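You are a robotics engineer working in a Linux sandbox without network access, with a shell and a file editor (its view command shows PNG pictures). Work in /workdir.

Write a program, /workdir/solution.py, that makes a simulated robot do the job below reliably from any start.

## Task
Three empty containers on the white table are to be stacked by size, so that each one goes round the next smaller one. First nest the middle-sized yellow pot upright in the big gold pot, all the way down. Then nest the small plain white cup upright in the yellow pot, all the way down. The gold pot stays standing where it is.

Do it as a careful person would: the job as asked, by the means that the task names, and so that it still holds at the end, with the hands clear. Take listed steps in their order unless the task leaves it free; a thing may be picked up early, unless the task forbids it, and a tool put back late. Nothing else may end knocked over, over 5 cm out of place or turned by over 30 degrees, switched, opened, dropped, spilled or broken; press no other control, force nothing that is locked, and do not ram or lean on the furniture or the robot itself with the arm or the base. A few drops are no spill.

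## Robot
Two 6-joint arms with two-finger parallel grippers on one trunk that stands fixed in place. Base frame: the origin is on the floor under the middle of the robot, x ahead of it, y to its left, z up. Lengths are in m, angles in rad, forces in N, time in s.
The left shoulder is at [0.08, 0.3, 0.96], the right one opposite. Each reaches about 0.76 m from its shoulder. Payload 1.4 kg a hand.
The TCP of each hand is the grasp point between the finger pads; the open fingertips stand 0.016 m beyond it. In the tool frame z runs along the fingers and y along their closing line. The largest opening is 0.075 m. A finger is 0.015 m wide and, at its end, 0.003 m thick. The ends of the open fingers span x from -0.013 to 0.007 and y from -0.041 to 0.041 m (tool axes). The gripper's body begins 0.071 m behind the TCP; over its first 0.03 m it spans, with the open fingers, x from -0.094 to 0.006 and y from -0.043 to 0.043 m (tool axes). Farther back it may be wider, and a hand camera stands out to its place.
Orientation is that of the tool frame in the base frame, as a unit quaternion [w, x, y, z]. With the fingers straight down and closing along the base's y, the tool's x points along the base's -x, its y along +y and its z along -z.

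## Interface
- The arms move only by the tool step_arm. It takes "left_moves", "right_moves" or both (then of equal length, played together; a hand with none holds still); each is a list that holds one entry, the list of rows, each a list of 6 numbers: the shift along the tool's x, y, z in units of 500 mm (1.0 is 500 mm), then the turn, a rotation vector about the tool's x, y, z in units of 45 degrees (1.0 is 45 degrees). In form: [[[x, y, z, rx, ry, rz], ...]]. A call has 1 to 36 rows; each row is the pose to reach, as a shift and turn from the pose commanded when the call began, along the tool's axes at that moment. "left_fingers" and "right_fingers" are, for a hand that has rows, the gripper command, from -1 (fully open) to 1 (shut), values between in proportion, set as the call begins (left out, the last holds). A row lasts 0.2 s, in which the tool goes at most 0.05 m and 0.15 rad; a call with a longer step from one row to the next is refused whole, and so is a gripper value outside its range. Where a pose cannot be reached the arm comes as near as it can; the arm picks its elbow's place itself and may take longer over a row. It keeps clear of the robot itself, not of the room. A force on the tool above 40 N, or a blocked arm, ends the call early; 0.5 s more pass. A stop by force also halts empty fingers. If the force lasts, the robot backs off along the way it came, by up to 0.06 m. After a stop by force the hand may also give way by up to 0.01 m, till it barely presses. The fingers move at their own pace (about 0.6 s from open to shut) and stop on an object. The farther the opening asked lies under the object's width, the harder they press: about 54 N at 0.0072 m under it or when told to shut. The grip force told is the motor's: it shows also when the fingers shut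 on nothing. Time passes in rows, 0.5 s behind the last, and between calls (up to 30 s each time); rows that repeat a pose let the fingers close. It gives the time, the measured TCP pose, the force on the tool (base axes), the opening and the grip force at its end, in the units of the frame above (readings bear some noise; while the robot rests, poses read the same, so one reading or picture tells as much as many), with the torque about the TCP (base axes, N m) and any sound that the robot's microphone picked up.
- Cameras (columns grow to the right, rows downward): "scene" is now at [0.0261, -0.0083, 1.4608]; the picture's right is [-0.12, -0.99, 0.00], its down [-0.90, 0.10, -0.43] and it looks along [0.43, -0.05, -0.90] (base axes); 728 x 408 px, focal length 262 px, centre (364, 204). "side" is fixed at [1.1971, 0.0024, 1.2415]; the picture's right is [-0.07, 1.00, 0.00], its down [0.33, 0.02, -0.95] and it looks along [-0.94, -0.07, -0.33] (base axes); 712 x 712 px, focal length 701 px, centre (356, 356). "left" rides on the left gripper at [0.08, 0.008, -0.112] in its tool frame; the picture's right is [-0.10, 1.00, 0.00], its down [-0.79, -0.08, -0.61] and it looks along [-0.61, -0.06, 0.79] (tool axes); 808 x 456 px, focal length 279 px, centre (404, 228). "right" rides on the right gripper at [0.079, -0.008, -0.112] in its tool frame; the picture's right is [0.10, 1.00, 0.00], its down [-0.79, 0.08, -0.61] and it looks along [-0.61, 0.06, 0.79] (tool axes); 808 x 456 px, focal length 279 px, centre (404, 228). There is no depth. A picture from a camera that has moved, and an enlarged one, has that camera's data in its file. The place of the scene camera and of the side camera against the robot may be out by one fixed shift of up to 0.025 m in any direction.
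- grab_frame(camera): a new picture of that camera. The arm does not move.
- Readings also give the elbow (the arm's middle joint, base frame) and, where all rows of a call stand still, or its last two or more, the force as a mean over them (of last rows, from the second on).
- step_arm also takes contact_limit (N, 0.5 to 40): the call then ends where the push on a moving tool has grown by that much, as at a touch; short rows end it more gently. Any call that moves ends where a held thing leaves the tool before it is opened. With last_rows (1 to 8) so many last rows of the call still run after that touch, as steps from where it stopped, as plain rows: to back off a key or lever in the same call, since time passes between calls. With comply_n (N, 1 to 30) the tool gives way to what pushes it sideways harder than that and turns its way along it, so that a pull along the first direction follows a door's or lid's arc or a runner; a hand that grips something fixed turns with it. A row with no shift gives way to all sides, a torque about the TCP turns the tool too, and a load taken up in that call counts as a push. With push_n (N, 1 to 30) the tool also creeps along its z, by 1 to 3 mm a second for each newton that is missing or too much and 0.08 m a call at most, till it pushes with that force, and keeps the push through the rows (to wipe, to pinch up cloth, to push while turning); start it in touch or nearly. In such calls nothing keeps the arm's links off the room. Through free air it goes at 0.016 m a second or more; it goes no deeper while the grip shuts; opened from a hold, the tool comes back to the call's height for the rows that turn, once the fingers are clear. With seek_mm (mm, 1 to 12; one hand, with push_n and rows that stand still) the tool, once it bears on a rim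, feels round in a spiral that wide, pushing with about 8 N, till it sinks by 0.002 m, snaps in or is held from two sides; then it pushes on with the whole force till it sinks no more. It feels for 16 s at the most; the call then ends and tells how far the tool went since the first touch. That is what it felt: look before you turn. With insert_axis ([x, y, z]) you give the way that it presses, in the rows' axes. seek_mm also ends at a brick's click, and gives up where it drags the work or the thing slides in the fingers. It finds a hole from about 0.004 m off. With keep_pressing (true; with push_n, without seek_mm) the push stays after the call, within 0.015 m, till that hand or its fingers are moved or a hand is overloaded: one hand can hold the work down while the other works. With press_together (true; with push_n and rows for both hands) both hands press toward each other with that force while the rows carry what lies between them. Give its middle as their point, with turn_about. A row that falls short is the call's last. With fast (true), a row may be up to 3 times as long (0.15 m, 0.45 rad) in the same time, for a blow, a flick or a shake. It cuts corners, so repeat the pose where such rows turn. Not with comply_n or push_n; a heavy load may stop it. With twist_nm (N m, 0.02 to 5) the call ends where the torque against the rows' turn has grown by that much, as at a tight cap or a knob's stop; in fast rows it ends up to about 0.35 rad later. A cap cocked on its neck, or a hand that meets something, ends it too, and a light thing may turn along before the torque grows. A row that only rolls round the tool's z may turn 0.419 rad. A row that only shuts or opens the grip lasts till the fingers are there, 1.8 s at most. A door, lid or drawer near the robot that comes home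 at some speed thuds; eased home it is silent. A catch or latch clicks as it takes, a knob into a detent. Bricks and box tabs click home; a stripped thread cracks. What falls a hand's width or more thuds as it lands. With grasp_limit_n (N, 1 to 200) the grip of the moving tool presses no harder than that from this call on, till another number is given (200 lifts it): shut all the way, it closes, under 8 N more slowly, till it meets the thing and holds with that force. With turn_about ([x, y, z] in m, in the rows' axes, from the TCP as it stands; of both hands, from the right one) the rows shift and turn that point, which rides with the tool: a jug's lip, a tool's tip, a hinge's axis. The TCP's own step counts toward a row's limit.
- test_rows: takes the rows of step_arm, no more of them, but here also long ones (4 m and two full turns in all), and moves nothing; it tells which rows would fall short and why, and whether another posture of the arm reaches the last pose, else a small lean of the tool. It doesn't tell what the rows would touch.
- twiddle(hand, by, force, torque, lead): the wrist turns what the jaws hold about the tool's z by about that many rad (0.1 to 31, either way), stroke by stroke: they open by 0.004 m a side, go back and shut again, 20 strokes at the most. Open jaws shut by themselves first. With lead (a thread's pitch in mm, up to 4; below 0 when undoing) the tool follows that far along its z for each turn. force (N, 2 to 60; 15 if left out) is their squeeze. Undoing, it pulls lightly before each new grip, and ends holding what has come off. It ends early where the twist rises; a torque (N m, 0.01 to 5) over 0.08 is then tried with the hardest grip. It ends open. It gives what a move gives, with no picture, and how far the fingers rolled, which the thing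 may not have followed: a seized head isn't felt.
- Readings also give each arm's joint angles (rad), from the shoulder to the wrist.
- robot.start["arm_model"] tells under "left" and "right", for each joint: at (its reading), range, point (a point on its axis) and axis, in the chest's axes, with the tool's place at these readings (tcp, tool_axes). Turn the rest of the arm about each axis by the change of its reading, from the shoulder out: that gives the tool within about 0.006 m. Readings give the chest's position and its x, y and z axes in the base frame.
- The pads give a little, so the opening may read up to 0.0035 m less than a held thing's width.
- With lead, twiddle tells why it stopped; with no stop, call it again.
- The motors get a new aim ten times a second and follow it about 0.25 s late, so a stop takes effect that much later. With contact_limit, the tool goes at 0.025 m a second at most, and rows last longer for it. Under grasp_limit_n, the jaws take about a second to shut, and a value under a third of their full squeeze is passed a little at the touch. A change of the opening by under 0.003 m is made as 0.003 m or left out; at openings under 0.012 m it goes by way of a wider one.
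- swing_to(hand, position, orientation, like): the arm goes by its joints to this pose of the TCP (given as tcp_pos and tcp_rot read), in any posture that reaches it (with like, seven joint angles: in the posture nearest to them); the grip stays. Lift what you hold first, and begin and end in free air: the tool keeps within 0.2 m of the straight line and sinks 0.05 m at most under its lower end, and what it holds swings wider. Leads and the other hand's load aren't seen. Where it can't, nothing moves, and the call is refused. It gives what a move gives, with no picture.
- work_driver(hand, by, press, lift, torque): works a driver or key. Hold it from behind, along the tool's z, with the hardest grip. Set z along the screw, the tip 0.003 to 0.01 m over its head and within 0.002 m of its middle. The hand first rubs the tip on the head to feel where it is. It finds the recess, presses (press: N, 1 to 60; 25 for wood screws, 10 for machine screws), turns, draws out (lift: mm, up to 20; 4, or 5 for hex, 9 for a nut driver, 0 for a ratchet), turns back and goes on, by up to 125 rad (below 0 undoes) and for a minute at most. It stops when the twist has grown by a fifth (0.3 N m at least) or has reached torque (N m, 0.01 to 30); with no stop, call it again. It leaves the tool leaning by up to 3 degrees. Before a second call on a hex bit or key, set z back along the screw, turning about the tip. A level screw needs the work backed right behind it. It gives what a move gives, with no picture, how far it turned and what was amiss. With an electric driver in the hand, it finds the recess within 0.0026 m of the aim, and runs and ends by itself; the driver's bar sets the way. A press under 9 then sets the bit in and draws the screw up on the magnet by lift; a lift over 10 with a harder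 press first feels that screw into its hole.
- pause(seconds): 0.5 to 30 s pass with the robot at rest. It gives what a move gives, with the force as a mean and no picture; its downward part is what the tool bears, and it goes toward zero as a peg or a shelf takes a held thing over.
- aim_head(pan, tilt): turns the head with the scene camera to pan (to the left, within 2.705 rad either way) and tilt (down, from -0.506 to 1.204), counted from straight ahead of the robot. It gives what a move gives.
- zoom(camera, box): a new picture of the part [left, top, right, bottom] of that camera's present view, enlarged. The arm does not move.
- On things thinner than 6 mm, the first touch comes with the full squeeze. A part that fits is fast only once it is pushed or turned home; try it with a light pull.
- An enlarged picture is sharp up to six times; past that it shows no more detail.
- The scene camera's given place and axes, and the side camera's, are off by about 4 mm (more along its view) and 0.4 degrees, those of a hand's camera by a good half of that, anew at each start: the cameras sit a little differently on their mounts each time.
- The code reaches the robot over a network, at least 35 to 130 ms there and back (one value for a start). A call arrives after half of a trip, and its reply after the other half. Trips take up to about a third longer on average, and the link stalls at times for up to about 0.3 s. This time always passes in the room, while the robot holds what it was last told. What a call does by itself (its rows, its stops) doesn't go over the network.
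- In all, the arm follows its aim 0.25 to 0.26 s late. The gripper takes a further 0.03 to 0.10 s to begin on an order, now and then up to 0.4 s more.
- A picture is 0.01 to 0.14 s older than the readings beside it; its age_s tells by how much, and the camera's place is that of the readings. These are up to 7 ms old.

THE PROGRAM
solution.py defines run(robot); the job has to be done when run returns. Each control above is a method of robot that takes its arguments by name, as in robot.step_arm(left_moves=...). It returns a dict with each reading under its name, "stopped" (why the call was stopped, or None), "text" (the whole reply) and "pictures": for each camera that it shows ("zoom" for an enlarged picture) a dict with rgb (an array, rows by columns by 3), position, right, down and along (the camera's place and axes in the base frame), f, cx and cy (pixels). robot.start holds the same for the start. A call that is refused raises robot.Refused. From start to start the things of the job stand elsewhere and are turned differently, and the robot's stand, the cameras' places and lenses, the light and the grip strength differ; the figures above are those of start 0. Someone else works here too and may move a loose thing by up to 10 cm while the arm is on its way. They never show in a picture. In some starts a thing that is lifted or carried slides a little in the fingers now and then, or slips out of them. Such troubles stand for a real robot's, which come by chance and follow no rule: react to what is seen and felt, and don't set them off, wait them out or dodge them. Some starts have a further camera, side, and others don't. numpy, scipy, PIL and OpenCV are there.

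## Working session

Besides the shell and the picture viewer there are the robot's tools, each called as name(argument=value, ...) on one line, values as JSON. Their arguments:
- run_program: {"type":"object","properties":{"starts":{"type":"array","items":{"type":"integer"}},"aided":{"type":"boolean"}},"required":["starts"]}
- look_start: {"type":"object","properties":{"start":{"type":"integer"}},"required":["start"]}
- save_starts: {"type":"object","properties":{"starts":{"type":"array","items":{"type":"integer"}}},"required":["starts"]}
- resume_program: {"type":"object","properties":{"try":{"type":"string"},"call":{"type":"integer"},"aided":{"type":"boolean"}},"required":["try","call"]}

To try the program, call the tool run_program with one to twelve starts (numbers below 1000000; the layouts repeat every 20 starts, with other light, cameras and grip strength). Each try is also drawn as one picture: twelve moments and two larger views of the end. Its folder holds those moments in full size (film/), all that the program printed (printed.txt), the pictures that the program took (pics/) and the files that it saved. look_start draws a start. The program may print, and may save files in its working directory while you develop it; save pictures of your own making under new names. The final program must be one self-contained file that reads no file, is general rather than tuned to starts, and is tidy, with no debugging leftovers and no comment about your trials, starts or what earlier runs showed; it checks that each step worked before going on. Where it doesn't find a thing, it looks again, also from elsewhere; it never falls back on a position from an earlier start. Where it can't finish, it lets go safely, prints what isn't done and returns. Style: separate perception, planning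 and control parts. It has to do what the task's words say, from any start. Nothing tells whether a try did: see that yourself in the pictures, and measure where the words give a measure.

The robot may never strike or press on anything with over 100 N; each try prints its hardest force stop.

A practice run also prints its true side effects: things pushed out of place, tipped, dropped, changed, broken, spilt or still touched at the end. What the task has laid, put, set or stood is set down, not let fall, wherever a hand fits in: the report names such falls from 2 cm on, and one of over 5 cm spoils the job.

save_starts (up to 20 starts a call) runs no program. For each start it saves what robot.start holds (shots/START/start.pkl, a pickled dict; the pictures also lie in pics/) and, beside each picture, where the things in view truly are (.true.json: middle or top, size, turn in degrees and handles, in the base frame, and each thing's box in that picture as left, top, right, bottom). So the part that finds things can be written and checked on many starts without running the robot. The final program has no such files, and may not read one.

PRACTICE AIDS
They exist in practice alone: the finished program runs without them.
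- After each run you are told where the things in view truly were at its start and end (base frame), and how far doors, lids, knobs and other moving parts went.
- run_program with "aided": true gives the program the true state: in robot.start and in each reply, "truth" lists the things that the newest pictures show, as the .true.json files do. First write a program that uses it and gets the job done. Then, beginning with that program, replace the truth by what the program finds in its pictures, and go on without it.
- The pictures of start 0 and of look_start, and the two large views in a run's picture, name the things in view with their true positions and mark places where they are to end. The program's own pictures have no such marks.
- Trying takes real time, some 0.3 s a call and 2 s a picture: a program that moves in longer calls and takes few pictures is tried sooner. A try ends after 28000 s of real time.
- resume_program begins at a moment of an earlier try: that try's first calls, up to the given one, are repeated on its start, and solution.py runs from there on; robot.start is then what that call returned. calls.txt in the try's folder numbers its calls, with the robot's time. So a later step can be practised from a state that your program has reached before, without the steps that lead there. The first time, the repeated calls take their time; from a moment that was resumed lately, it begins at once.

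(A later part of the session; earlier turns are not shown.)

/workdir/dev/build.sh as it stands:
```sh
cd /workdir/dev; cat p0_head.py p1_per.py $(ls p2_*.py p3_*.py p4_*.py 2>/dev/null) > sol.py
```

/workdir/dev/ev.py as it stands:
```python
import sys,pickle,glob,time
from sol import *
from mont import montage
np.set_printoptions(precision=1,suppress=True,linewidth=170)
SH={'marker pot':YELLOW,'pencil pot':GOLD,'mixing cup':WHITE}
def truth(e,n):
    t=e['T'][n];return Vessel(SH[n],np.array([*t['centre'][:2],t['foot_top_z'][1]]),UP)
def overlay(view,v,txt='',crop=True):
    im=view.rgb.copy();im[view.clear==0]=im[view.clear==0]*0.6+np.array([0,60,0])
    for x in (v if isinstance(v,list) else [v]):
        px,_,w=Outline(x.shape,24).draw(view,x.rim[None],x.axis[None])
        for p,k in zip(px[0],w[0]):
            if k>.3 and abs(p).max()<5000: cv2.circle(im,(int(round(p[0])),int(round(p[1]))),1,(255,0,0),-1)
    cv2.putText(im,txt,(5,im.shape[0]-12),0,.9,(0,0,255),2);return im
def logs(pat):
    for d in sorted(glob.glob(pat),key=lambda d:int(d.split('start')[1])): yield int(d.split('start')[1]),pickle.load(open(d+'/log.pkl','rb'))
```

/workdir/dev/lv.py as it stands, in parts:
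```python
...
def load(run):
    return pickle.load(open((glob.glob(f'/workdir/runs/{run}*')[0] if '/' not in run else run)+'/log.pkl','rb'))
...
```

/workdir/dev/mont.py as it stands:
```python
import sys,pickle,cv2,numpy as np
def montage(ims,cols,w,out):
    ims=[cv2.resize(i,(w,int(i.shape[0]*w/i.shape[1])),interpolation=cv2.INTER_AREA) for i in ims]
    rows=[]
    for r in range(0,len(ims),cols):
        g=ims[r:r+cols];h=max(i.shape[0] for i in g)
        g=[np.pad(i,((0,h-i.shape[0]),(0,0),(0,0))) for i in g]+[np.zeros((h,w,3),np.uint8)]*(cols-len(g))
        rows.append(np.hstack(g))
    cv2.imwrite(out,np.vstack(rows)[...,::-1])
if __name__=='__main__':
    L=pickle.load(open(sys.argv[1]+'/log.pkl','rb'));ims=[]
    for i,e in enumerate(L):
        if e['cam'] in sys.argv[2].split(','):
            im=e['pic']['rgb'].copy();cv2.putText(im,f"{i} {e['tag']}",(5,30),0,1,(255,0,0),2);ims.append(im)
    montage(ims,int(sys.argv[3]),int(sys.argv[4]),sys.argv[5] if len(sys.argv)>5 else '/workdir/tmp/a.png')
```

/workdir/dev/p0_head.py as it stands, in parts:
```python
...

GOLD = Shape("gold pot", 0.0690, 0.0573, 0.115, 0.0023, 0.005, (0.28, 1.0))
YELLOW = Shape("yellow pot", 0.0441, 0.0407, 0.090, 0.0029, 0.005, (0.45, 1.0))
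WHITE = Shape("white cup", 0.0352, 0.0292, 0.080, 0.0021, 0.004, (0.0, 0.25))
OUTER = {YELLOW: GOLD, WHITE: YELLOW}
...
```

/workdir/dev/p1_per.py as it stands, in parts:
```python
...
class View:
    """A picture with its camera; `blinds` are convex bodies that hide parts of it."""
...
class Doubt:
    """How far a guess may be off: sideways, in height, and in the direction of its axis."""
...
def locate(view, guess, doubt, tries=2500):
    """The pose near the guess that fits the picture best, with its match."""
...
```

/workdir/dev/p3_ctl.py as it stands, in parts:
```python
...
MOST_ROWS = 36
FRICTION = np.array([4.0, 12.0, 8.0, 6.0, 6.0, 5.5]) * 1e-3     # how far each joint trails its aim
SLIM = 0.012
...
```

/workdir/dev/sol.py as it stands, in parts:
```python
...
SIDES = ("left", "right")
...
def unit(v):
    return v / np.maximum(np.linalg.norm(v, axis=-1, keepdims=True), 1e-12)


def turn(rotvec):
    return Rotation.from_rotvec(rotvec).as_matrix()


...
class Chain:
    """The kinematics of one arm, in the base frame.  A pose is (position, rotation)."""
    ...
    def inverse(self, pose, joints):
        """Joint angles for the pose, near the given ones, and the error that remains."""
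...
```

```bash
cd /workdir; cut -c1-200 runs/010_start2/dbg.txt; tail -qn2 runs/010_start*/dbg.txt | grep step_arm
```

```text
  #1 t3.6 left park at[ 297.7  401.1 1051.1] err[-1.6 -0.3  1.1] [-0.  -0.1 -0.2] gap0.0119 F[ 1.3 -0.4  2.5] off[0. 0. 0.] tw[0. 0. 0.]
  #2 t7.1 right park at[ 317.9 -325.2 1051.1] err[-0.6  0.6  1.1] [-0.  -0.1  0.5] gap0.0119 F[1.7 1.6 1. ] off[0. 0. 0.] tw[0. 0. 0.]
  [0] #5 scenez survey/find_standing gold pot m0.94 d[ 7.7 -0.8 -4.7] a0.3 mid[608.   59.2] z755 lean0.3 | true [612.  48.] z760 tilt0
  [1] #5 scenez survey/contents white cup m0.01 d[  4.9 -30.6   0.5] a0.1 mid[612.6  28.6] z766 lean0.1 | true [428. 464.] z760 tilt0
  [2] #5 scenez survey/contents yellow pot m0.03 d[-12.7   8.4  -1.2] a0.1 mid[594.9  67.6] z759 lean0.1 | true [517. 228.] z760 tilt0
  [3] #6 scenez survey/find_standing yellow pot m0.97 d[0.3 1.7 2.3] a0.6 mid[512.7 237.9] z758 lean0.6 | true [517. 228.] z760 tilt0
  [4] #7 scenez survey/find_standing white cup m0.87 d[-7.2 -4.9  3. ] a0.3 mid[425.  471.1] z758 lean0.3 | true [428. 464.] z760 tilt0
PLAN yellow pot left tilt38 nestsTrue foot[607.7  59.2 760.3] c0.2
  #8 t15.3 left fetch at[465.  245.9 940. ] err[ 2.3  1.4 -2.9] [-0.   0.3  0.2] gap0.0119 F[-3.7  0.7 -0.5] off[0. 0. 0.] tw[0. 0. 0.]
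  [5] #9 left fetch/sight yellow pot m0.96 d[  9.7 -13.1  21.7] a5.2 mid[526.  224.6] z780 lean5.2 | true [517. 228.] z760 tilt0
PLAN yellow pot left tilt38 nestsTrue foot[607.7  59.2 760.3] c0.2
  #10 t18.3 left settle at[510.9 237.1 876. ] err[-1.4 -0.6  0.8] [-0.1 -0.1  0.2] gap0.0119 F[0.  0.4 1. ] off[ -3.   13.2 -16.8] tw[ 0.6  5.1 -0.5]
  [6] #11 left fetch/sight yellow pot m0.97 d[-1.5 -1.9  1.4] a0.5 mid[510.7 235.5] z759 lean0.5 | true [517. 228.] z760 tilt0
  #12 t21.1 left settle at[512.  237.7 839.3] err[-0.3  0.  -0.9] [ 0.1  0.4 -0. ] gap0.0119 F[-1.5  1.   1.3] off[ -1.5  14.9 -18.2] tw[ 0.3  5.1 -0.2]
  [7] #13 left fetch/sight yellow pot m0.91 d[ 0.2  1.  -0.4] a0.8 mid[513.  238.4] z757 lean0.8 | true [517. 228.] z760 tilt0
  #15 t30.3 left fetch at[507.1 239.1 871.8] err[-5.1  1.4 -8.4] [0.4 1.5 0.1] gap0.0647 F[ 0.1 -0.8 -4.4] off[ -1.8  14.  -17.8] tw[0.  5.8 0. ]
  [8] #16 left fetch/check_load yellow pot m0.96 d[-1.   0.1 -1.4] a0.4 mid[504.8 239.4] z788 lean1.9 | true [508. 228.] z788 tilt1
  #17 t36.5 left deliver at[604.6  59.8 988.7] err[-2.3  0.2  4.4] [ 0.3 -0.4 -0.5] gap0.065 F[-7.2  4.1 -4.1] off[ -1.8  14.  -17.8] tw[0.  5.8 0. ]
  [9] #18 left deliver/check_load yellow pot m0.94 d[-0.6  0.6  0.1] a0.1 mid[604.1  60.5] z905 lean1.6 | true [608.  58.] z902 tilt2
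  [10] #19 scenez deliver/watch gold pot m0.93 d[ 0.2  0.  -0.1] a0.1 mid[608.   59.3] z755 lean0.1 | true [612.  48.] z760 tilt0
  [11] #19 scenez deliver/watch yellow pot m0.80 d[-5.1  8.  -2.7] a1.2 mid[599.9  68.5] z902 lean2.8 | true [608.  58.] z902 tilt2
  #20 t39.7 left deliver at[604.6  60.8 964.3] err[-1.3  1.  -1.9] [ 0.4  0.7 -0. ] gap0.065 F[-2.4  1.9  0.1] off[ -6.7  22.  -20.5] tw[-0.4  4.8  0.4]
  [12] #21 scenez deliver/watch gold pot m0.93 d[ 0.3  0.  -0.3] a0.2 mid[608.1  59.3] z755 lean0.2 | true [612.  48.] z760 tilt0
  [13] #21 scenez deliver/watch yellow pot m0.78 d[-0.3  0.6  0.2] a0.0 mid[603.8  61.9] z881 lean1.8 | true [612.  51.] z881 tilt1
  #22 t42.5 left deliver at[613.2  55.3 939.2] err[ 4.  -3.   4.9] [-0.7 -1.   0.1] gap0.065 F[ 2.6 -0.7  0.9] off[ -7.1  22.6 -20.3] tw[-0.3  4.8  0.3]
  [14] #23 scenez deliver/watch gold pot m0.92 d[0.4 0.  0.1] a0.1 mid[608.1  59.3] z755 lean0.1 | true [612.  48.] z760 tilt0
  [15] #23 scenez deliver/watch yellow pot m0.86 d[-0.9  0.5  0. ] a0.2 mid[611.5  56.4] z855 lean1.2 | true [619.  46.] z856 tilt1
  #24 t44.5 left deliver at[607.1  61.6 924.7] err[-2.2  3.4 -9.5] [ 0.7  1.3 -0. ] gap0.065 F[ 5.1 -3.4  0.4] off[ -7.9  23.1 -20.3] tw[-0.5  4.8  0.4]
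  [16] #25 scenez deliver/watch gold pot m0.91 d[0.4 0.1 0.2] a0.0 mid[608.1  59.3] z755 lean0.0 | true [612.  48.] z760 tilt0
  [17] #25 scenez deliver/watch yellow pot m0.79 d[-0.9 -2.8  0.2] a0.1 mid[603.6  60.2] z841 lean1.5 | true [611.  49.] z840 tilt2
  #26 t46.5 left deliver at[609.4  57.7 931.6] err[ 0.2 -0.5 -2.7] [0.1 0.1 0.1] gap0.065 F[ 0.8  0.7 -2.5] off[ -8.9  20.3 -20. ] tw[-0.4  4.8  0.4]
  [18] #27 scenez deliver/watch gold pot m0.90 d[0.4 0.1 0.2] a0.0 mid[608.1  59.3] z756 lean0.0 | true [612.  48.] z760 tilt0
  [19] #27 scenez deliver/watch yellow pot m0.89 d[-0.8 -0.5 -0.1] a0.1 mid[607.   58.3] z847 lean0.1 | true [615.  47.] z846 tilt1
  #28 t51.8 left deliver at[612.8  56.2 846.6] err[ 3.5 -2.1  9.4] [-0.5 -1.1  0.1] gap0.065 F[ 2.2 -1.6  1.6] off[ -9.7  19.9 -20.2] tw[-0.4  4.8  0.4]
  #30 t56.5 left deliver at[610.9  57.7 960.2] err[ 3.4 -1.4 15.9] [-0.9 -2.4 -0.1] gap0.0116 F[-3.1  0.1 -2.6] off[ -9.7  19.9 -20.2] tw[-0.4  4.8  0.4]
  #31 t61.6 left park at[ 297.8  399.4 1054.2] err[-1.5 -2.1  4.2] [ 0.4 -0.7  0. ] gap0.0116 F[ 1.7 -1.  -0.5] off[ -9.7  19.9 -20.2] tw[-0.4  4.8  0.4]
  [20] #34 scenez survey/find_standing gold pot m0.94 d[ 7.8 -0.8 -4.6] a0.2 mid[608.   59.2] z755 lean0.2 | true [612.  48.] z760 tilt0
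  [21] #34 scenez survey/contents white cup m0.03 d[ 2.8 -1.  -0. ] a0.2 mid[610.5  58.3] z765 lean0.2 | true [428. 464.] z760 tilt0
  [22] #34 scenez survey/contents yellow pot m0.94 d[ 8.8 -2.8  2.2] a0.4 mid[616.8  56.4] z763 lean0.4 | true [623.  45.] z765 tilt0
  [23] #35 scenez survey/find_standing white cup m0.88 d[-6.9 -4.6  2.5] a0.3 mid[425.3 471.5] z758 lean0.3 | true [428. 464.] z760 tilt0
PLAN white cup left tilt38 nestsTrue foot[617.1  56.5 767.6] c0.3
  #36 t67.7 left fetch at[376.9 449.1 932.9] err[ -2.9  -1.1 -10.1] [-0.8  1.2 -0. ] gap0.0116 F[-1.1 -2.   1.5] off[ -9.7  19.9 -20.2] tw[-0.4  4.8  0.4]
  [24] #37 left fetch/sight white cup m0.93 d[-13.7  21.3   0.8] a1.0 mid[411.5 493.4] z759 lean1.0 | true [428. 464.] z760 tilt0
PLAN white cup left tilt33 nestsTrue foot[617.1  56.5 767.6] c0.2
  #38 t70.9 left settle at[426.1 472.3 867.6] err[1.  0.9 3.1] [ 0.3 -0.1 -0. ] gap0.0116 F[ 1.2 -0.5  2.2] off[  4.2   0.3 -20.1] tw[ 0.3  5.3 -0.2]
  #39 t72.1 left settle at[425.3 471.3 864.6] err[ 0.2 -0.1  0.1] [-0.1  0.   0.4] gap0.0116 F[-0.4 -0.6  1.4] off[  4.2   0.3 -20.1] tw[ 0.3  5.3 -0.2]
  [25] #40 left fetch/sight white cup m0.90 d[ 0.9  1.4 -2.3] a0.8 mid[426.4 473.3] z756 lean0.8 | true [428. 464.] z760 tilt0
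  #41 t75.1 left settle at[424.9 472.1 829.4] err[-0.2  0.7 -0. ] [ 0.1  0.3 -0.3] gap0.0116 F[-1.3  0.2  2.2] off[  3.4  -0.7 -17.9] tw[ 0.6  6.  -0.4]
  [26] #42 left fetch/sight white cup m0.85 d[ 0.2  0.  -0.2] a0.4 mid[425.5 471.5] z758 lean0.4 | true [428. 464.] z760 tilt0
  #44 t84.4 left fetch at[424.1 471.2 869.1] err[-1.  -0.2 -0.4] [0.1 0.1 0.1] gap0.0472 F[ 0.6  0.1 -3.3] off[  3.2  -0.8 -17.6] tw[ 0.6  6.4 -0.4]
  [27] #45 left fetch/check_load white cup m0.97 d[-2.2  1.  -1.9] a0.7 mid[421.5 471.9] z796 lean0.7 | true [424. 465.] z797 tilt0
  #47 t95.3 left deliver at[616.3  55.6 976.2] err[ 2.9 -0.5  2.3] [ 0.3 -0.7 -0.2] gap0.0479 F[ 9.  -2.9  3.4] off[  3.2  -0.8 -17.6] tw[ 0.6  6.4 -0.4]
  [28] #48 left deliver/check_load white cup m0.82 d[-1.1 -0.  -2.7] a0.3 mid[616.7  57.4] z900 lean4.1 | true [615.  70.] z895 tilt5
  [29] #49 scenez deliver/watch gold pot m0.91 d[ 0.1  0.  -0.1] a0.1 mid[608.   59.2] z755 lean0.1 | true [612.  48.] z760 tilt0
  [30] #49 scenez deliver/watch white cup m0.71 d[-9.2 22.2 -5.1] a1.7 mid[608.5  80.3] z895 lean5.4 | true [615.  70.] z894 tilt5
  #50 t98.9 left deliver at[609.1  59.  938.5] err[-3.9  2.1 -2.2] [0.1 0.8 0.4] gap0.0482 F[ 2.3 -0.7  1.7] off[ -5.9  21.5 -22.7] tw[-0.5  5.5  0.4]
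  [31] #51 scenez deliver/watch gold pot m0.93 d[ 0.2  0.  -0.2] a0.1 mid[608.1  59.3] z755 lean0.1 | true [612.  48.] z760 tilt0
  [32] #51 scenez deliver/watch white cup m0.83 d[2.5 0.6 2.7] a0.4 mid[612.2  60.6] z865 lean4.8 | true [618.  49.] z866 tilt4
  #52 t101.8 left deliver at[618.3  54.9 911.9] err[ 2.1 -0.6  3.1] [-0.1 -0.5 -0.4] gap0.0482 F[ 2.4 -0.8  1.8] off[ -3.3  22.1 -20. ] tw[-0.5  5.1  0.4]
  [33] #53 scenez deliver/watch gold pot m0.92 d[0.2 0.1 0. ] a0.1 mid[608.   59.3] z755 lean0.1 | true [612.  48.] z760 tilt0
  [34] #53 scenez deliver/watch white cup m0.64 d[-1.1  0.8 -0.4] a0.1 mid[616.7  57.3] z835 lean3.0 | true [622.  46.] z837 tilt3
  #54 t106.3 left deliver at[620.7  53.5 840.8] err[ 1.4 -0.6  4.1] [-0.4 -0.6  0.7] gap0.0485 F[-2.7  1.2  1.7] off[ -4.5  22.9 -20.4] tw[-0.4  5.2  0.4]
  #56 t110.8 left deliver at[611.5  57.7 939.2] err[-1.5  0.8 -7.3] [0.8 0.8 0.2] gap0.0116 F[-1.6  1.6 -2.3] off[ -4.5  22.9 -20.4] tw[-0.4  5.2  0.4]
  #57 t115.9 left park at[ 298.4  401.2 1048.6] err[-0.9 -0.3 -1.4] [-0.7 -1.4 -0. ] gap0.0116 F[ 0.7 -1.7 -1.7] off[ -4.5  22.9 -20.4] tw[-0.4  5.2  0.4]
  [35] #60 scenez survey/find_standing gold pot m0.94 d[ 7.9 -0.8 -4.6] a0.1 mid[608.   59.2] z755 lean0.1 | true [612.  48.] z760 tilt0
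  [36] #60 scenez survey/contents white cup m0.61 d[ 3.3 -6.3  0.6] a0.1 mid[611.1  52.8] z766 lean0.1 | true [624.  44.] z770 tilt0
  [37] #60 scenez survey/contents yellow pot m0.88 d[ 8.6 -2.8  2.4] a0.2 mid[616.6  56.4] z763 lean0.2 | true [623.  45.] z765 tilt0
  [38] #60 scenez survey/contents white cup m0.90 d[ 0.9 -1.5  0.2] a0.2 mid[617.9  55. ] z768 lean0.2 | true [624.  44.] z770 tilt0
[117s #60] Done: the cup stands in the yellow pot, and that in the gold pot.
{'step_arm': array([ 30., 212.]), 'aim_head': array([3. , 7.9]), 'grab_frame': array([13. , 20.8]), 'zoom': array([14. , 27.1])}
real 286s | gold pot true [612.  48.] z760 tilt0 | yellow pot true [623.  45.] z765 tilt0 | white cup true [624.  44.] z770 tilt0
{'step_arm': array([ 39. , 303.6]), 'aim_head': array([ 4. , 11.2]), 'grab_frame': array([20. , 32.1]), 'zoom': array([15. , 31.4])}
{'step_arm': array([ 38. , 305.8]), 'aim_head': array([ 4. , 11.3]), 'grab_frame': array([20. , 31.8]), 'zoom': array([15. , 31.6])}
{'step_arm': array([ 30., 212.]), 'aim_head': array([3. , 7.9]), 'grab_frame': array([13. , 20.8]), 'zoom': array([14. , 27.1])}
{'step_arm': array([ 47. , 366.9]), 'aim_head': array([ 5., 13.]), 'grab_frame': array([24. , 41.5]), 'zoom': array([17. , 38.8])}
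```

```bash
cd /workdir/dev; cat > t9.py <<'E'
import pickle,glob,sys
from sol import *
import matplotlib; matplotlib.use('Agg'); import matplotlib.pyplot as plt
np.set_printoptions(precision=1,suppress=True,linewidth=200)
def pose(r,s): return np.array(r[s+'_tcp_pos']),Rotation.from_quat(np.roll(r[s+'_tcp_rot'],-1)).as_matrix()
def data(d):
    st,M=pickle.load(open(d+'/moves.pkl','rb'));out={}
    for s in SIDES:
        ch=Chain(st,s);cmd=pose(st,s);q=np.array(st[s+'_joint angles'])[ch.live];qc=q.copy();rows=[];qm0=q
        for k,r in M:
            if s+'_moves' not in k: continue
            path=[]
            for w in k[s+'_moves'][0]:
                w=np.array(w);p=(cmd[0]+cmd[1]@w[:3]*.5,cmd[1]@turn(w[3:]*np.pi/4));qc=ch.inverse(p,qc)[0];path.append(qc)
            cmd=p;qm=ch.inverse(pose(r,s),np.array(r[s+'_joint angles'])[ch.live])[0]
            rows.append(dict(qc=qc,qm=qm,qr=np.array(r[s+'_joint angles'])[ch.live],dq=qm-qm0,last=path[-1]-path[max(0,len(path)-5)],gap=r[s+'_finger_gap'],t=r['time'],stop=r['stopped'],F=r[s+'_wrist_force'],p=pose(r,s)[0]));qm0=qm
            if r['stopped']: cmd=pose(r,s);qc=qm
        out[s]=rows
    return out
if __name__=='__main__':
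    for s,rows in data(sys.argv[1]).items():
        for r in rows: print(s[0],r['t'],f"g{r['gap']:.3f}",'lag',(r['qc']-r['qm'])*1e3,'dq',np.round(r['dq']*1e3).astype(int),'last',np.round(r['last']*1e3).astype(int),f"r{np.hypot(r['p'][0]-.06,abs(r['p'][1]-(.3 if s=='left' else -.3))):.2f}")
E
python t9.py ../runs/010_start2 2>&1 | tail -40
```

```text
Traceback (most recent call last):
  File "/workdir/dev/t9.py", line 3, in <module>
    import matplotlib; matplotlib.use('Agg'); import matplotlib.pyplot as plt
    ^^^^^^^^^^^^^^^^^
ModuleNotFoundError: No module named 'matplotlib'
```

```bash
cd /workdir/dev; sed -i '/matplotlib/d' t9.py; python t9.py ../runs/010_start2; python t9.py ../runs/010_start1 | grep ^r
```

```text
l 3.6 g0.012 lag [  0.6  -6.2   9.1 -11.6   0.7   0.1] dq [-399 -960  392 -124    3    0] last [ -91 -115   51  -41  -31  -17] r0.26
l 15.3 g0.012 lag [ 5.6  7.1 -6.6 -6.4 -3.7 -4.8] dq [ 537  620  -76 -500    5    5] last [ 56 145 -75 -63 -27 -31] r0.41
l 18.3 g0.012 lag [ 2.9 13.3  3.9 -5.9  5.1  0.3] dq [  46  193   11 -299   41   25] last [   0   48   75 -123    0    0] r0.46
l 21.1 g0.012 lag [ -1.5   9.8   8.5 -13.3  -7.7   0.8] dq [   0   71   57 -120   -7    1] last [ -2  28  22 -50  -3   1] r0.46
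l 27.9 g0.065 lag [-0.   8.9  8.   3.6 -4.8 -0.2] dq [ -1   1   0 -17  -3   1] last [0 0 0 0 0 0] r0.46
l 30.3 g0.065 lag [ -5.1 -24.4 -15.  -10.5 -10.7   0.5] dq [ -3 -76 -46 146  -2   0] last [ -2 -25 -19  38  -2   0] r0.46
l 36.5 g0.065 lag [  4.2   8.5 -26.   -3.   -1.9  -4.6] dq [  267   548 -1315   707   -10   -21] last [  13   71 -124   43   -4   -5] r0.60
l 39.7 g0.065 lag [  4.5   1.5   1.9 -33.8  -0.4   7.2] dq [  6  45  -2 -27   0  20] last [  4  26   4 -29   1  14] r0.61
l 42.5 g0.065 lag [  3.4   0.5  -5.4 -20.   -0.8   3.4] dq [  2  67 -28 -29  -2   6] last [  0  35 -27  -5   0   1] r0.62
l 44.5 g0.065 lag [ -1.3  -5.2  -4.1 -13.4   0.2  -3. ] dq [-5  6 22 19 -3 -6] last [-2  1  4  6 -1 -3] r0.61
l 46.5 g0.065 lag [ -2.4 -31.4  -1.8 -26.7  -2.2  -5.2] dq [  0  -8   1 -17   2   1] last [-1 -7 -3 -8  0  0] r0.62
l 51.8 g0.065 lag [ -4.1  11.7  -5.6 -14.9  -5.1  -7. ] dq [  -2  -10  370 -382   -2   -1] last [  0   7  14 -22   0   0] r0.62
l 53.9 g0.012 lag [ -2.9  10.8  -3.6 -11.3  -2.4  -4.3] dq [-1  1 -2 -4 -3 -3] last [0 0 0 0 0 0] r0.62
l 56.5 g0.012 lag [ -0.7  -6.2 -18.1  11.3   0.7  -2.2] dq [   1  -61 -315  334    3   -2] last [  2 -27 -66  66   4   0] r0.62
l 61.6 g0.012 lag [-4.1 -2.2 -3.4  5.7 -5.2 -1.8] dq [ -711 -1446  1301   171    72    76] last [-102  -38  -20   39  -39  -41] r0.26
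l 67.7 g0.012 lag [-0.4  9.2 -3.4 -1.9  3.1 -3.6] dq [ -95  394  198 -519  -49  -33] last [ -27  183   31 -194   -9   -8] r0.35
l 70.9 g0.012 lag [-2.8  9.5  4.3 -6.4 -1.9 -2.3] dq [ -73  312  -62 -201  -30  -70] last [   0   48   72 -119    0    0] r0.40
l 72.1 g0.012 lag [-3.6  8.6  6.2 -8.8 -4.8  0. ] dq [ 0  4  6 -5  0  9] last [ 0  2  4 -4 -1  2] r0.40
l 75.1 g0.012 lag [  3.    7.    9.9 -14.1   8.8  -3.5] dq [  -1   82   80 -173    2  -18] last [  2  28  24 -57   1  -3] r0.40
l 81.9 g0.047 lag [ 0.7  7.6  9.3 -4.1  3.3 -4.6] dq [  2  -1   1 -10   6   1] last [0 0 0 0 0 0] r0.40
l 84.4 g0.047 lag [  4.  -16.1  -9.1  -0.5   7.4   7.7] dq [  0 -95 -63 159  -2   7] last [  1 -27 -23  47   1   3] r0.40
l 92.8 g0.048 lag [  5.3  11.2 -19.3   4.5  -6.7  -6.3] dq [  814   647 -1380   728    40    29] last [  61  207 -348  140  -22  -27] r0.57
l 95.3 g0.048 lag [  2.8  -0.4  12.3 -13.1  -3.8  -1.2] dq [  47   97 -150  -29  -25  -34] last [  8  15 -20 -11  -5  -6] r0.60
l 98.9 g0.048 lag [  3.5  15.5  -2.6 -11.8  -5.    1.9] dq [ 21  36  61 -87  -9  50] last [  7  19   4 -25  -3  13] r0.61
l 101.8 g0.048 lag [ 4.4 13.1 -7.   0.2 -1.  -1.1] dq [  2  86 -59   2  -5 -13] last [  1  35 -24  15   0  -2] r0.62
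l 106.3 g0.049 lag [ 3.1 10.4 -3.6  1.3  3.5 -0.9] dq [   2   73  121 -154   11   19] last [  0  11  28 -29   0   0] r0.63
l 108.2 g0.012 lag [ 1.4  9.9  2.9 -7.1  1.7  0. ] dq [ 2  1 -6  8  2 -1] last [0 0 0 0 0 0] r0.63
l 110.8 g0.012 lag [  2.4 -20.5   7.3  -6.    2.5   0.6] dq [   1 -124 -121  183    3  -11] last [  1 -57  29   7   2  -5] r0.62
l 115.9 g0.012 lag [-2.4 -5.7 -7.   6.1 -2.8 -1.8] dq [ -741 -1549  1421    77    28    65] last [-109  -41  -17   41  -47  -44] r0.26
r 7.1 g0.012 lag [ -3.7  -9.7  11.  -10.1  -0.9   1.3] dq [ -95 -959  392 -131    0   -2] last [ -25 -150   71  -45   -7   -4] r0.26
r 7.0 g0.012 lag [ -2.2  -3.7   8.5 -13.7  -2.   -3.2] dq [-107 -964  394 -127  -11    1] last [ -28 -149   70  -45  -11   -4] r0.26
r 16.0 g0.012 lag [  3.6  12.7 -12.6   9.1  -3.8  -4.4] dq [ 664 1188 -852 -366    1   -1] last [  18  120 -161   39  -20  -24] r0.57
r 18.8 g0.012 lag [-0.8 12.8  8.6 -5.8 -4.8  4.1] dq [   0  228 -164  -81  -29   29] last [   0   32  100 -110    0    0] r0.61
r 21.4 g0.012 lag [  1.9  10.2  13.9 -14.1   1.7   5.9] dq [   3   32   84 -108  -11    3] last [  1  14  31 -44  -2   1] r0.61
r 28.0 g0.062 lag [ 1.4 10.5 15.4  1.4  3.9  1.8] dq [  0   0  -2 -15  -2   4] last [0 0 0 0 0 0] r0.61
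r 30.6 g0.062 lag [  3.4 -35.7  -5.6 -19.   10.    3.2] dq [  0 -17 -83 153  14   1] last [  1 -10 -32  40   2   1] r0.60
r 37.0 g0.062 lag [ -3.4  -4.1  -2.3 -28.2  -3.3   4.5] dq [-363  -68 -319  256  -15    6] last [-20   7  -7  -7   3   6] r0.61
r 40.0 g0.062 lag [ -2.3   2.7 -13.1 -18.9  -4.3  -5.8] dq [ -5  56 -26  11 -15 -14] last [ -3  43 -28  19  -2  -9] r0.62
r 42.8 g0.062 lag [ -2.9   3.2  -5.1 -23.9   3.1   1.5] dq [  0  81 -51  -6  13   1] last [  0  35 -23   4   3   4] r0.63
r 48.3 g0.063 lag [ -1.8  12.5  17.6 -23.4  -3.5   3.8] dq [  -2    3  368 -375  -11    1] last [  0   7  12 -19   0   0] r0.63
r 50.4 g0.012 lag [-1.3 12.3  0.5 -3.8  0.3  2.7] dq [  0   0  17 -20  -4   1] last [0 0 0 0 0 0] r0.63
r 53.0 g0.012 lag [ -1.4 -28.9  16.7 -12.3  -2.3   2.9] dq [  -1  -49 -323  354    2    1] last [  0 -22 -60  63   0   1] r0.62
r 57.4 g0.012 lag [-4.9 -6.9  1.   9.3 -5.5 -2.1] dq [ -345 -1485  1359   200   -16   -35] last [-67 -81   7  81 -28 -34] r0.25
r 108.9 g0.012 lag [  1.7  11.3 -13.2  12.6  -4.1  -7.1] dq [ 696 1192 -847 -369   22   36] last [  18  121 -162   40  -20  -23] r0.57
r 111.9 g0.012 lag [ 2.9 10.2  7.8 -8.7  7.4 -2.3] dq [   4  269 -167  -98   14  -12] last [   0   14   87 -101    0    0] r0.61
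r 114.5 g0.012 lag [  5.   14.1   7.4 -10.5   4.1   4.3] dq [   6   35   76 -125    6   16] last [  3  17  26 -48   1   4] r0.61
r 116.1 g0.012 lag [  4.1  12.9  -0.9 -11.6  -7.4  -0.2] dq [ 6  7 -2 -2 -4 -2] last [ 3  3 -6 -1 -2 -3] r0.61
r 122.7 g0.052 lag [ 4.7 14.5  5.4 12.8 -2.8  1.3] dq [ -1  -2  -6 -24  -5  -1] last [0 0 0 0 0 0] r0.62
r 125.0 g0.052 lag [  2.6 -22.7  -8.9   0.6   5.7   5.5] dq [ -1 -32 -72 146   5   0] last [ -1 -12 -29  41   4   1] r0.61
r 131.2 g0.052 lag [ -5.2  -1.8  12.5 -23.2  -0.8   6.9] dq [-346  -43 -342  284   13   -4] last [-21   7 -19 -10   3   4] r0.62
r 134.6 g0.052 lag [ -3.4  18.6 -11.1  -0.5  -3.1  -0.7] dq [-10  60  -6   6 -16 -12] last [ -2  28 -14   8  -2  -3] r0.62
r 137.6 g0.052 lag [  2.1   9.   -8.1 -11.9   3.6   0.8] dq [  5  75   3 -32  17  12] last [  1  23 -20  -7   4   1] r0.63
r 141.6 g0.052 lag [-3.6 17.  -1.6 -7.8 -2.7 -1.6] dq [  -5   19  213 -234  -11  -18] last [  0   7  23 -30   0   0] r0.63
r 143.6 g0.012 lag [-3.6 16.4 -1.1 -7.9 -4.5 -0.9] dq [ 0  1  0  0  2 -1] last [0 0 0 0 0 0] r0.63
r 146.2 g0.012 lag [ -1.8 -17.4   3.8  -0.6  -3.7   1.1] dq [  -2 -122 -159  224   -2    0] last [  0 -61  36   4   0   1] r0.62
r 150.6 g0.012 lag [-3.2 -4.8  3.4 10.  -1.8 -3.5] dq [ -343 -1470  1306   228   -31   -16] last [-67 -81   7  82 -29 -32] r0.25
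```

```bash
cd /workdir/dev; cat > t10.py <<'E'
from t9 import *
R=[]
for d in glob.glob('../runs/01[0-9]_start*'):
    for s,rows in data(d).items():
        for i,r in enumerate(rows):
            if i+1<len(rows) and rows[i+1]['stop']: continue
            if r['stop']: continue
            r['r']=np.hypot(r['p'][0]-.06,r['p'][1]-(.3 if s=='left' else -.3));r['w']=1.6 if r['gap']>.058 else .5 if r['gap']>.03 else 0
            if r['w'] and r['p'][2]<.875 and r['last'][1]>=0: continue
            R.append(r)
for j in range(6):
    G=[r for r in R if abs(r['dq'][j])>.012 and r['dq'][j]*r['last'][j]>0 and abs(r['last'][j])>.006]
    y=np.array([(r['qc']-r['qm'])[j]*1e3 for r in G]);s=np.array([np.sign(r['dq'][j]) for r in G]);rr=np.array([r['r'] for r in G]);w=np.array([r['w'] for r in G])
    for name,A in (('s,1',[s,s*0+1]),('s,1,w',[s,s*0+1,w*rr]),('s,s*r,1,r,w*r',[s,s*rr,s*0+1,rr,w*rr])):
        A=np.array(A).T;x=np.linalg.lstsq(A,y,rcond=None)[0];print(j,len(G),name,x,'res',round((y-A@x).std(),1))
E
python t10.py
cat > t11.py <<'E'
from ev import *
rows=[]
for s,D in list(logs('../runs/005_start*'))+list(logs('../runs/006_start*')):
    o={}
    for e in D[1:4]:
        n=[k for k in SH if k[:3] in e['tag']][0];v=View(e['pic']);g=truth(e,n);f=locate(v,g,Doubt(.02,.02,.02));o[n]=(f.rim-g.rim)*1e3;o[n+'r']=unit(g.rim-v.eye)
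    y=o['marker pot'];rows.append(np.r_[(o['pencil pot']-y)@o['pencil potr'],(o['mixing cup']-y)@o['mixing cupr'],o['pencil pot']-y,o['mixing cup']-y,y]);print(s,rows[-1])
print(np.mean(rows,0),np.std(rows,0))
E
python t11.py
```

```text
0 42 s,1 [3.4 0.2] res 2.6
0 42 s,1,w [ 3.4  0.3 -0.7] res 2.6
0 42 s,s*r,1,r,w*r [  8.1  -7.6   6.8 -14.1   1.9] res 2.4
1 100 s,1 [10.6 -0.2] res 8.6
1 100 s,1,w [ 10.7   2.3 -15.7] res 7.2
1 100 s,s*r,1,r,w*r [  2.7  17.    2.8  -3.6 -14.2] res 6.8
2 86 s,1 [ 4.3 -5. ] res 11.9
2 86 s,1,w [ 4.2 -4.6 -2.1] res 11.8
2 86 s,s*r,1,r,w*r [ 25.1 -40.3 -12.    9.4  -1.6] res 11.1
3 85 s,1 [ 5.9 -2.6] res 9.4
3 85 s,1,w [  6.3   1.  -21.5] res 6.7
3 85 s,s*r,1,r,w*r [ 11.2 -10.1  -0.7   3.7 -22. ] res 6.6
4 14 s,1 [ 2.8 -0.7] res 3.5
4 14 s,1,w [  8.5   6.  -14.7] res 3.1
4 14 s,s*r,1,r,w*r [  1.8  36.5 -10.7  75.  -56.7] res 2.6
5 13 s,1 [4.  0.6] res 2.5
5 13 s,1,w [3.9 0.4 0.3] res 2.5
5 13 s,s*r,1,r,w*r [  713.9 -1159.7   707.9 -1150.3    -5.6] res 2.1
0 [ 3.6 -0.9  4.1  2.5 -2.6  1.2 -3.4  0.5 10.8  7.9 -6.6]
1 [-0.4 -3.  -0.1  1.3  0.1 -2.5 -1.9  1.3  2.5 -1.3 -3.3]
2 [ 3.2 -1.   1.2  1.8 -3.2  1.8 -2.8  0.6 -5.4  9.4 -1.6]
3 [ 3.3 -0.6  1.7  2.2 -3.5  0.9 -3.  -0.1  8.9 -2.9 -3.3]
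4 [ 3.9 -0.2  0.8  3.5 -3.1  1.4 -0.   0.7  6.6 -7.7 -1.3]
5 [ 3.3 -3.4  2.7  2.4 -2.9 -1.3 -3.2  2.   2.2 16.6  2.4]
6 [ 3.  -5.3  3.1  0.2 -1.5 -1.8 -4.3  4.   5.8  4.5 -3.4]
7 [  0.   -2.7   2.6   1.2   2.1  -2.2  -3.8  -0.6 -13.5   2.7  -3.2]
8 [  2.7  -2.7   1.5   1.2  -2.8  -2.4  -1.1   1.3 -12.1  -4.6   0.2]
9 [  3.5  -2.1   2.8   2.4  -2.7  -0.6  -2.3   1.2 -16.8   8.3   3.6]
10 [ 2.3 -1.   0.8  1.2 -2.7  0.3 -1.2  1.2 -9.3 11.2 -2.8]
11 [ 1.9  2.2  0.5  2.1 -2.8  1.9 -1.3 -2.   0.7  8.6 -5.7]
12 [ -0.   -2.5   1.7   1.9   0.5  -0.8  -2.7   1.7 -11.9  11.9  -3.1]
14 [ 2.4 -3.3  0.9  1.6 -2.8  0.2 -3.2  2.8  3.6  5.9 -5.4]
15 [  3.5  -4.5   0.8   1.2  -3.9  -0.9  -3.4   3.4 -21.9   0.4   0.6]
16 [ 2.9 -1.7  0.5 -0.7 -3.3 -0.4 -3.6  1.2  9.8  3.   1.9]
17 [ 4.2 -3.8  2.7  2.6 -4.5  1.9 -3.5  5.   7.3 -0.7  1.2]
19 [ 1.5  3.4  2.4  4.  -1.4  3.4  0.3 -1.8  6.6 -6.3 -0. ]
[ 2.5 -1.8  1.7  1.8 -2.3  0.  -2.5  1.2 -1.5  3.7 -1.6] [ 1.3  2.1  1.1  1.1  1.6  1.7  1.3  1.8 10.   6.6  2.8]
```

```bash
cd /workdir/dev; sed -i 's/0.0690, 0.0573/0.0688, 0.0571/; s/0.0352, 0.0292/0.0353, 0.0293/' p0_head.py; sed -i 's/\[4.0, 12.0, 8.0, 6.0, 6.0, 5.5\]/[3.5, 13.0, 8.0, 7.0, 4.5, 4.5]/' p3_ctl.py; bash build.sh
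```

```text
(no output)
```

run_program(starts=[4,5,7,8,9,10,11,12,14,16,17,19], aided=true)

```text
start 4: the program ran to its end; ended at 100 s after 54 calls; force stops 0; side effects: none; picture: runs/011_start4/film.png
truly, at the start (base frame, m): marker pot middle [0.429, 0.476, 0.805], turned 38.0 degrees; pencil pot middle [0.465, 0.244, 0.818], turned -59.0 degrees; mixing cup middle [0.231, 0.489, 0.8], turned 23.0 degrees; desk mat middle [0.24, 0.933, 0.761], turned -45.0 degrees
truly, at the end (base frame, m): marker pot middle [0.473, 0.245, 0.81], turned 5.0 degrees; pencil pot middle [0.465, 0.244, 0.818], turned -59.0 degrees; mixing cup middle [0.471, 0.245, 0.81], turned -1.0 degrees
[100s #54] Done: the cup stands in the yellow pot, and that in the gold pot.
real 239s | gold pot true [465. 244.] z760 tilt0 | yellow pot true [473. 245.] z765 tilt0 | white cup true [471. 245.] z770 tilt0

start 5: the program ran to its end; ended at 148 s after 76 calls; force stops 0; side effects: none; picture: runs/011_start5/film.png
truly, at the start (base frame, m): marker pot middle [0.498, 0.128, 0.805], turned 28.0 degrees; pencil pot middle [0.527, -0.152, 0.818], turned -158.0 degrees; mixing cup middle [0.429, 0.327, 0.8], turned -120.0 degrees
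truly, at the end (base frame, m): marker pot middle [0.535, -0.151, 0.81], turned 3.0 degrees; pencil pot middle [0.527, -0.152, 0.818], turned -158.0 degrees; mixing cup middle [0.539, -0.15, 0.81], turned 168.0 degrees
[148s #76] Done: the cup stands in the yellow pot, and that in the gold pot.
real 381s | gold pot true [ 527. -152.] z760 tilt0 | yellow pot true [ 535. -151.] z765 tilt0 | white cup true [ 539. -150.] z770 tilt0

start 7: the program ran to its end; ended at 299 s after 133 calls; force stops 0; side effects: mix cup is still touched; picture: runs/011_start7/film.png
truly, at the start (base frame, m): marker pot middle [0.633, 0.183, 0.805], turned -91.0 degrees; pencil pot middle [0.557, -0.018, 0.818], turned 100.0 degrees; mixing cup middle [0.544, 0.473, 0.8], turned 46.0 degrees
truly, at the end (base frame, m): marker pot middle [0.57, -0.02, 0.81], turned -107.0 degrees; pencil pot middle [0.557, -0.018, 0.818], turned 100.0 degrees; mixing cup middle [0.572, -0.023, 0.813], turned -4.0 degrees
[98s #49] Looking again: the white cup does not go all the way down.
[132s #63] Looking again: the white cup does not go all the way down.
[165s #77] Looking again: the white cup does not go all the way down.
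[198s #91] Looking again: the white cup does not go all the way down.
[231s #105] Looking again: the white cup does not go all the way down.
[265s #119] Looking again: the white cup does not go all the way down.
[299s #133] Looking again: the white cup does not go all the way down.
[299s #133] Not done
real 793s | gold pot true [557. -18.] z760 tilt0 | yellow pot true [570. -20.] z765 tilt0 | white cup true [572. -23.] z768 tilt6

start 8: the program ran to its end; ended at 115 s after 56 calls; force stops 0; side effects: none; picture: runs/011_start8/film.png
truly, at the start (base frame, m): marker pot middle [0.477, 0.017, 0.805], turned 90.0 degrees; pencil pot middle [0.52, -0.176, 0.818], turned -126.0 degrees; mixing cup middle [0.681, 0.103, 0.8], turned -159.0 degrees
truly, at the end (base frame, m): marker pot middle [0.522, -0.174, 0.81], turned 63.0 degrees; pencil pot middle [0.52, -0.176, 0.818], turned -126.0 degrees; mixing cup middle [0.519, -0.171, 0.81], turned 143.0 degrees
[114s #56] Done: the cup stands in the yellow pot, and that in the gold pot.
real 257s | gold pot true [ 520. -176.] z760 tilt0 | yellow pot true [ 522. -174.] z765 tilt0 | white cup true [ 519. -171.] z770 tilt0

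start 9: the program ran to its end; ended at 208 s after 111 calls; force stops 0; side effects: none; picture: runs/011_start9/film.png
truly, at the start (base frame, m): marker pot middle [0.527, 0.185, 0.805], turned -70.0 degrees; pencil pot middle [0.604, -0.094, 0.818], turned 117.0 degrees; mixing cup middle [0.433, 0.316, 0.8], turned -178.0 degrees
truly, at the end (base frame, m): marker pot middle [0.614, -0.092, 0.81], turned -99.0 degrees; pencil pot middle [0.604, -0.094, 0.818], turned 117.0 degrees; mixing cup middle [0.614, -0.094, 0.81], turned 151.0 degrees
[112s #62] Looking again: the white cup is not where it was.
[207s #111] Done: the cup stands in the yellow pot, and that in the gold pot.
real 547s | gold pot true [604. -94.] z760 tilt0 | yellow pot true [614. -92.] z765 tilt0 | white cup true [614. -94.] z770 tilt0

start 10: the program ran to its end; ended at 105 s after 54 calls; force stops 0; side effects: none; picture: runs/011_start10/film.png
truly, at the start (base frame, m): marker pot middle [0.53, 0.074, 0.805], turned -155.0 degrees; pencil pot middle [0.516, -0.115, 0.818], turned -47.0 degrees; mixing cup middle [0.484, 0.211, 0.8], turned 40.0 degrees
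truly, at the end (base frame, m): marker pot middle [0.528, -0.113, 0.81], turned -170.0 degrees; pencil pot middle [0.516, -0.115, 0.818], turned -47.0 degrees; mixing cup middle [0.531, -0.111, 0.81], turned 27.0 degrees
[104s #54] Done: the cup stands in the yellow pot, and that in the gold pot.
real 248s | gold pot true [ 516. -115.] z760 tilt0 | yellow pot true [ 528. -113.] z765 tilt0 | white cup true [ 531. -111.] z770 tilt0

start 11: the program ran to its end; ended at 150 s after 75 calls; force stops 0; side effects: none; picture: runs/011_start11/film.png
truly, at the start (base frame, m): marker pot middle [0.503, 0.096, 0.805], turned 124.0 degrees; pencil pot middle [0.526, -0.167, 0.818], turned -11.0 degrees; mixing cup middle [0.581, 0.32, 0.8], turned 21.0 degrees
truly, at the end (base frame, m): marker pot middle [0.535, -0.165, 0.81], turned 97.0 degrees; pencil pot middle [0.526, -0.167, 0.818], turned -11.0 degrees; mixing cup middle [0.534, -0.166, 0.81], turned -31.0 degrees
[150s #75] Done: the cup stands in the yellow pot, and that in the gold pot.
real 353s | gold pot true [ 526. -167.] z760 tilt0 | yellow pot true [ 535. -165.] z765 tilt0 | white cup true [ 534. -166.] z770 tilt0

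start 12: the program ran to its end; ended at 215 s after 114 calls; force stops 0; side effects: none; picture: runs/011_start12/film.png
truly, at the start (base frame, m): marker pot middle [0.615, 0.029, 0.805], turned -118.0 degrees; pencil pot middle [0.475, -0.211, 0.818], turned 79.0 degrees; mixing cup middle [0.5, 0.239, 0.8], turned 117.0 degrees
truly, at the end (base frame, m): marker pot middle [0.481, -0.211, 0.81], turned -151.0 degrees; pencil pot middle [0.475, -0.211, 0.818], turned 79.0 degrees; mixing cup middle [0.48, -0.21, 0.81], turned 62.0 degrees
[110s #57] Looking again: the white cup is not where it was.
[214s #114] Done: the cup stands in the yellow pot, and that in the gold pot.
real 576s | gold pot true [ 475. -211.] z760 tilt0 | yellow pot true [ 481. -211.] z765 tilt0 | white cup true [ 480. -210.] z770 tilt0

start 14: the program ran to its end; ended at 210 s after 109 calls; force stops 0; side effects: none; picture: runs/011_start14/film.png
truly, at the start (base frame, m): marker pot middle [0.53, 0.067, 0.805], turned -60.0 degrees; pencil pot middle [0.578, -0.108, 0.818], turned -147.0 degrees; mixing cup middle [0.453, 0.335, 0.8], turned -176.0 degrees; desk mat middle [0.73, 0.54, 0.761], turned -90.0 degrees
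truly, at the end (base frame, m): marker pot middle [0.586, -0.107, 0.81], turned -79.0 degrees; pencil pot middle [0.578, -0.108, 0.818], turned -147.0 degrees; mixing cup middle [0.587, -0.107, 0.81], turned 147.0 degrees
[113s #61] Looking again: the white cup is not where it was.
[209s #109] Done: the cup stands in the yellow pot, and that in the gold pot.
real 566s | gold pot true [ 578. -108.] z760 tilt0 | yellow pot true [ 586. -107.] z765 tilt0 | white cup true [ 587. -107.] z770 tilt0

start 16: the program ran to its end; ended at 145 s after 75 calls; force stops 0; side effects: none; picture: runs/011_start16/film.png
truly, at the start (base frame, m): marker pot middle [0.45, -0.088, 0.805], turned -72.0 degrees; pencil pot middle [0.544, -0.272, 0.818], turned -129.0 degrees; mixing cup middle [0.598, 0.147, 0.8], turned -160.0 degrees; chair seat middle [0.563, 0.519, 0.552], turned to 0.0 degrees (shut 0.0, open 360.0)
truly, at the end (base frame, m): marker pot middle [0.555, -0.274, 0.81], turned -97.0 degrees; pencil pot middle [0.544, -0.272, 0.818], turned -129.0 degrees; mixing cup middle [0.557, -0.275, 0.81], turned 155.0 degrees
truly, parts that move: chair seat turns from 0 (shut) to 360 (open) degrees: 0 at the start, 0 to 0 on the way, 0 at the end
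[144s #75] Done: the cup stands in the yellow pot, and that in the gold pot.
real 381s | gold pot true [ 544. -272.] z760 tilt0 | yellow pot true [ 555. -274.] z765 tilt0 | white cup true [ 557. -275.] z770 tilt0

start 17: the program ran to its end; ended at 323 s after 135 calls; force stops 0; side effects: mix cup is still touched; picture: runs/011_start17/film.png
truly, at the start (base frame, m): marker pot middle [0.61, -0.034, 0.805], turned -32.0 degrees; pencil pot middle [0.408, -0.199, 0.818], turned 151.0 degrees; mixing cup middle [0.501, 0.277, 0.8], turned 21.0 degrees; desk mat middle [0.73, 0.39, 0.761], turned -90.0 degrees
truly, at the end (base frame, m): marker pot middle [0.421, -0.204, 0.81], turned -36.0 degrees; pencil pot middle [0.41, -0.197, 0.818], turned 151.0 degrees; mixing cup middle [0.422, -0.207, 0.813], turned -29.0 degrees
[98s #51] Looking again: the white cup does not go all the way down.
[136s #65] Looking again: the white cup does not go all the way down.
[173s #79] Looking again: the white cup does not go all the way down.
[210s #93] Looking again: the white cup does not go all the way down.
[248s #107] Looking again: the white cup does not go all the way down.
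[286s #121] Looking again: the white cup does not go all the way down.
[323s #135] Looking again: the white cup does not go all the way down.
[323s #135] Not done
real 882s | gold pot true [ 410. -197.] z760 tilt0 | yellow pot true [ 421. -204.] z765 tilt0 | white cup true [ 422. -207.] z769 tilt6

start 19: the program ran to its end; ended at 171 s after 89 calls; force stops 0; side effects: none; picture: runs/011_start19/film.png
truly, at the start (base frame, m): marker pot middle [0.633, 0.171, 0.805], turned -37.0 degrees; pencil pot middle [0.57, -0.2, 0.818], turned 70.0 degrees; mixing cup middle [0.479, 0.207, 0.8], turned -100.0 degrees
truly, at the end (base frame, m): marker pot middle [0.576, -0.201, 0.81], turned -77.0 degrees; pencil pot middle [0.57, -0.2, 0.818], turned 70.0 degrees; mixing cup middle [0.58, -0.202, 0.81], turned -132.0 degrees
[116s #61] Looking again: the white cup is not where it was.
[171s #89] Done: the cup stands in the yellow pot, and that in the gold pot.
real 439s | gold pot true [ 570. -200.] z760 tilt0 | yellow pot true [ 576. -201.] z765 tilt0 | white cup true [ 580. -202.] z770 tilt0
```

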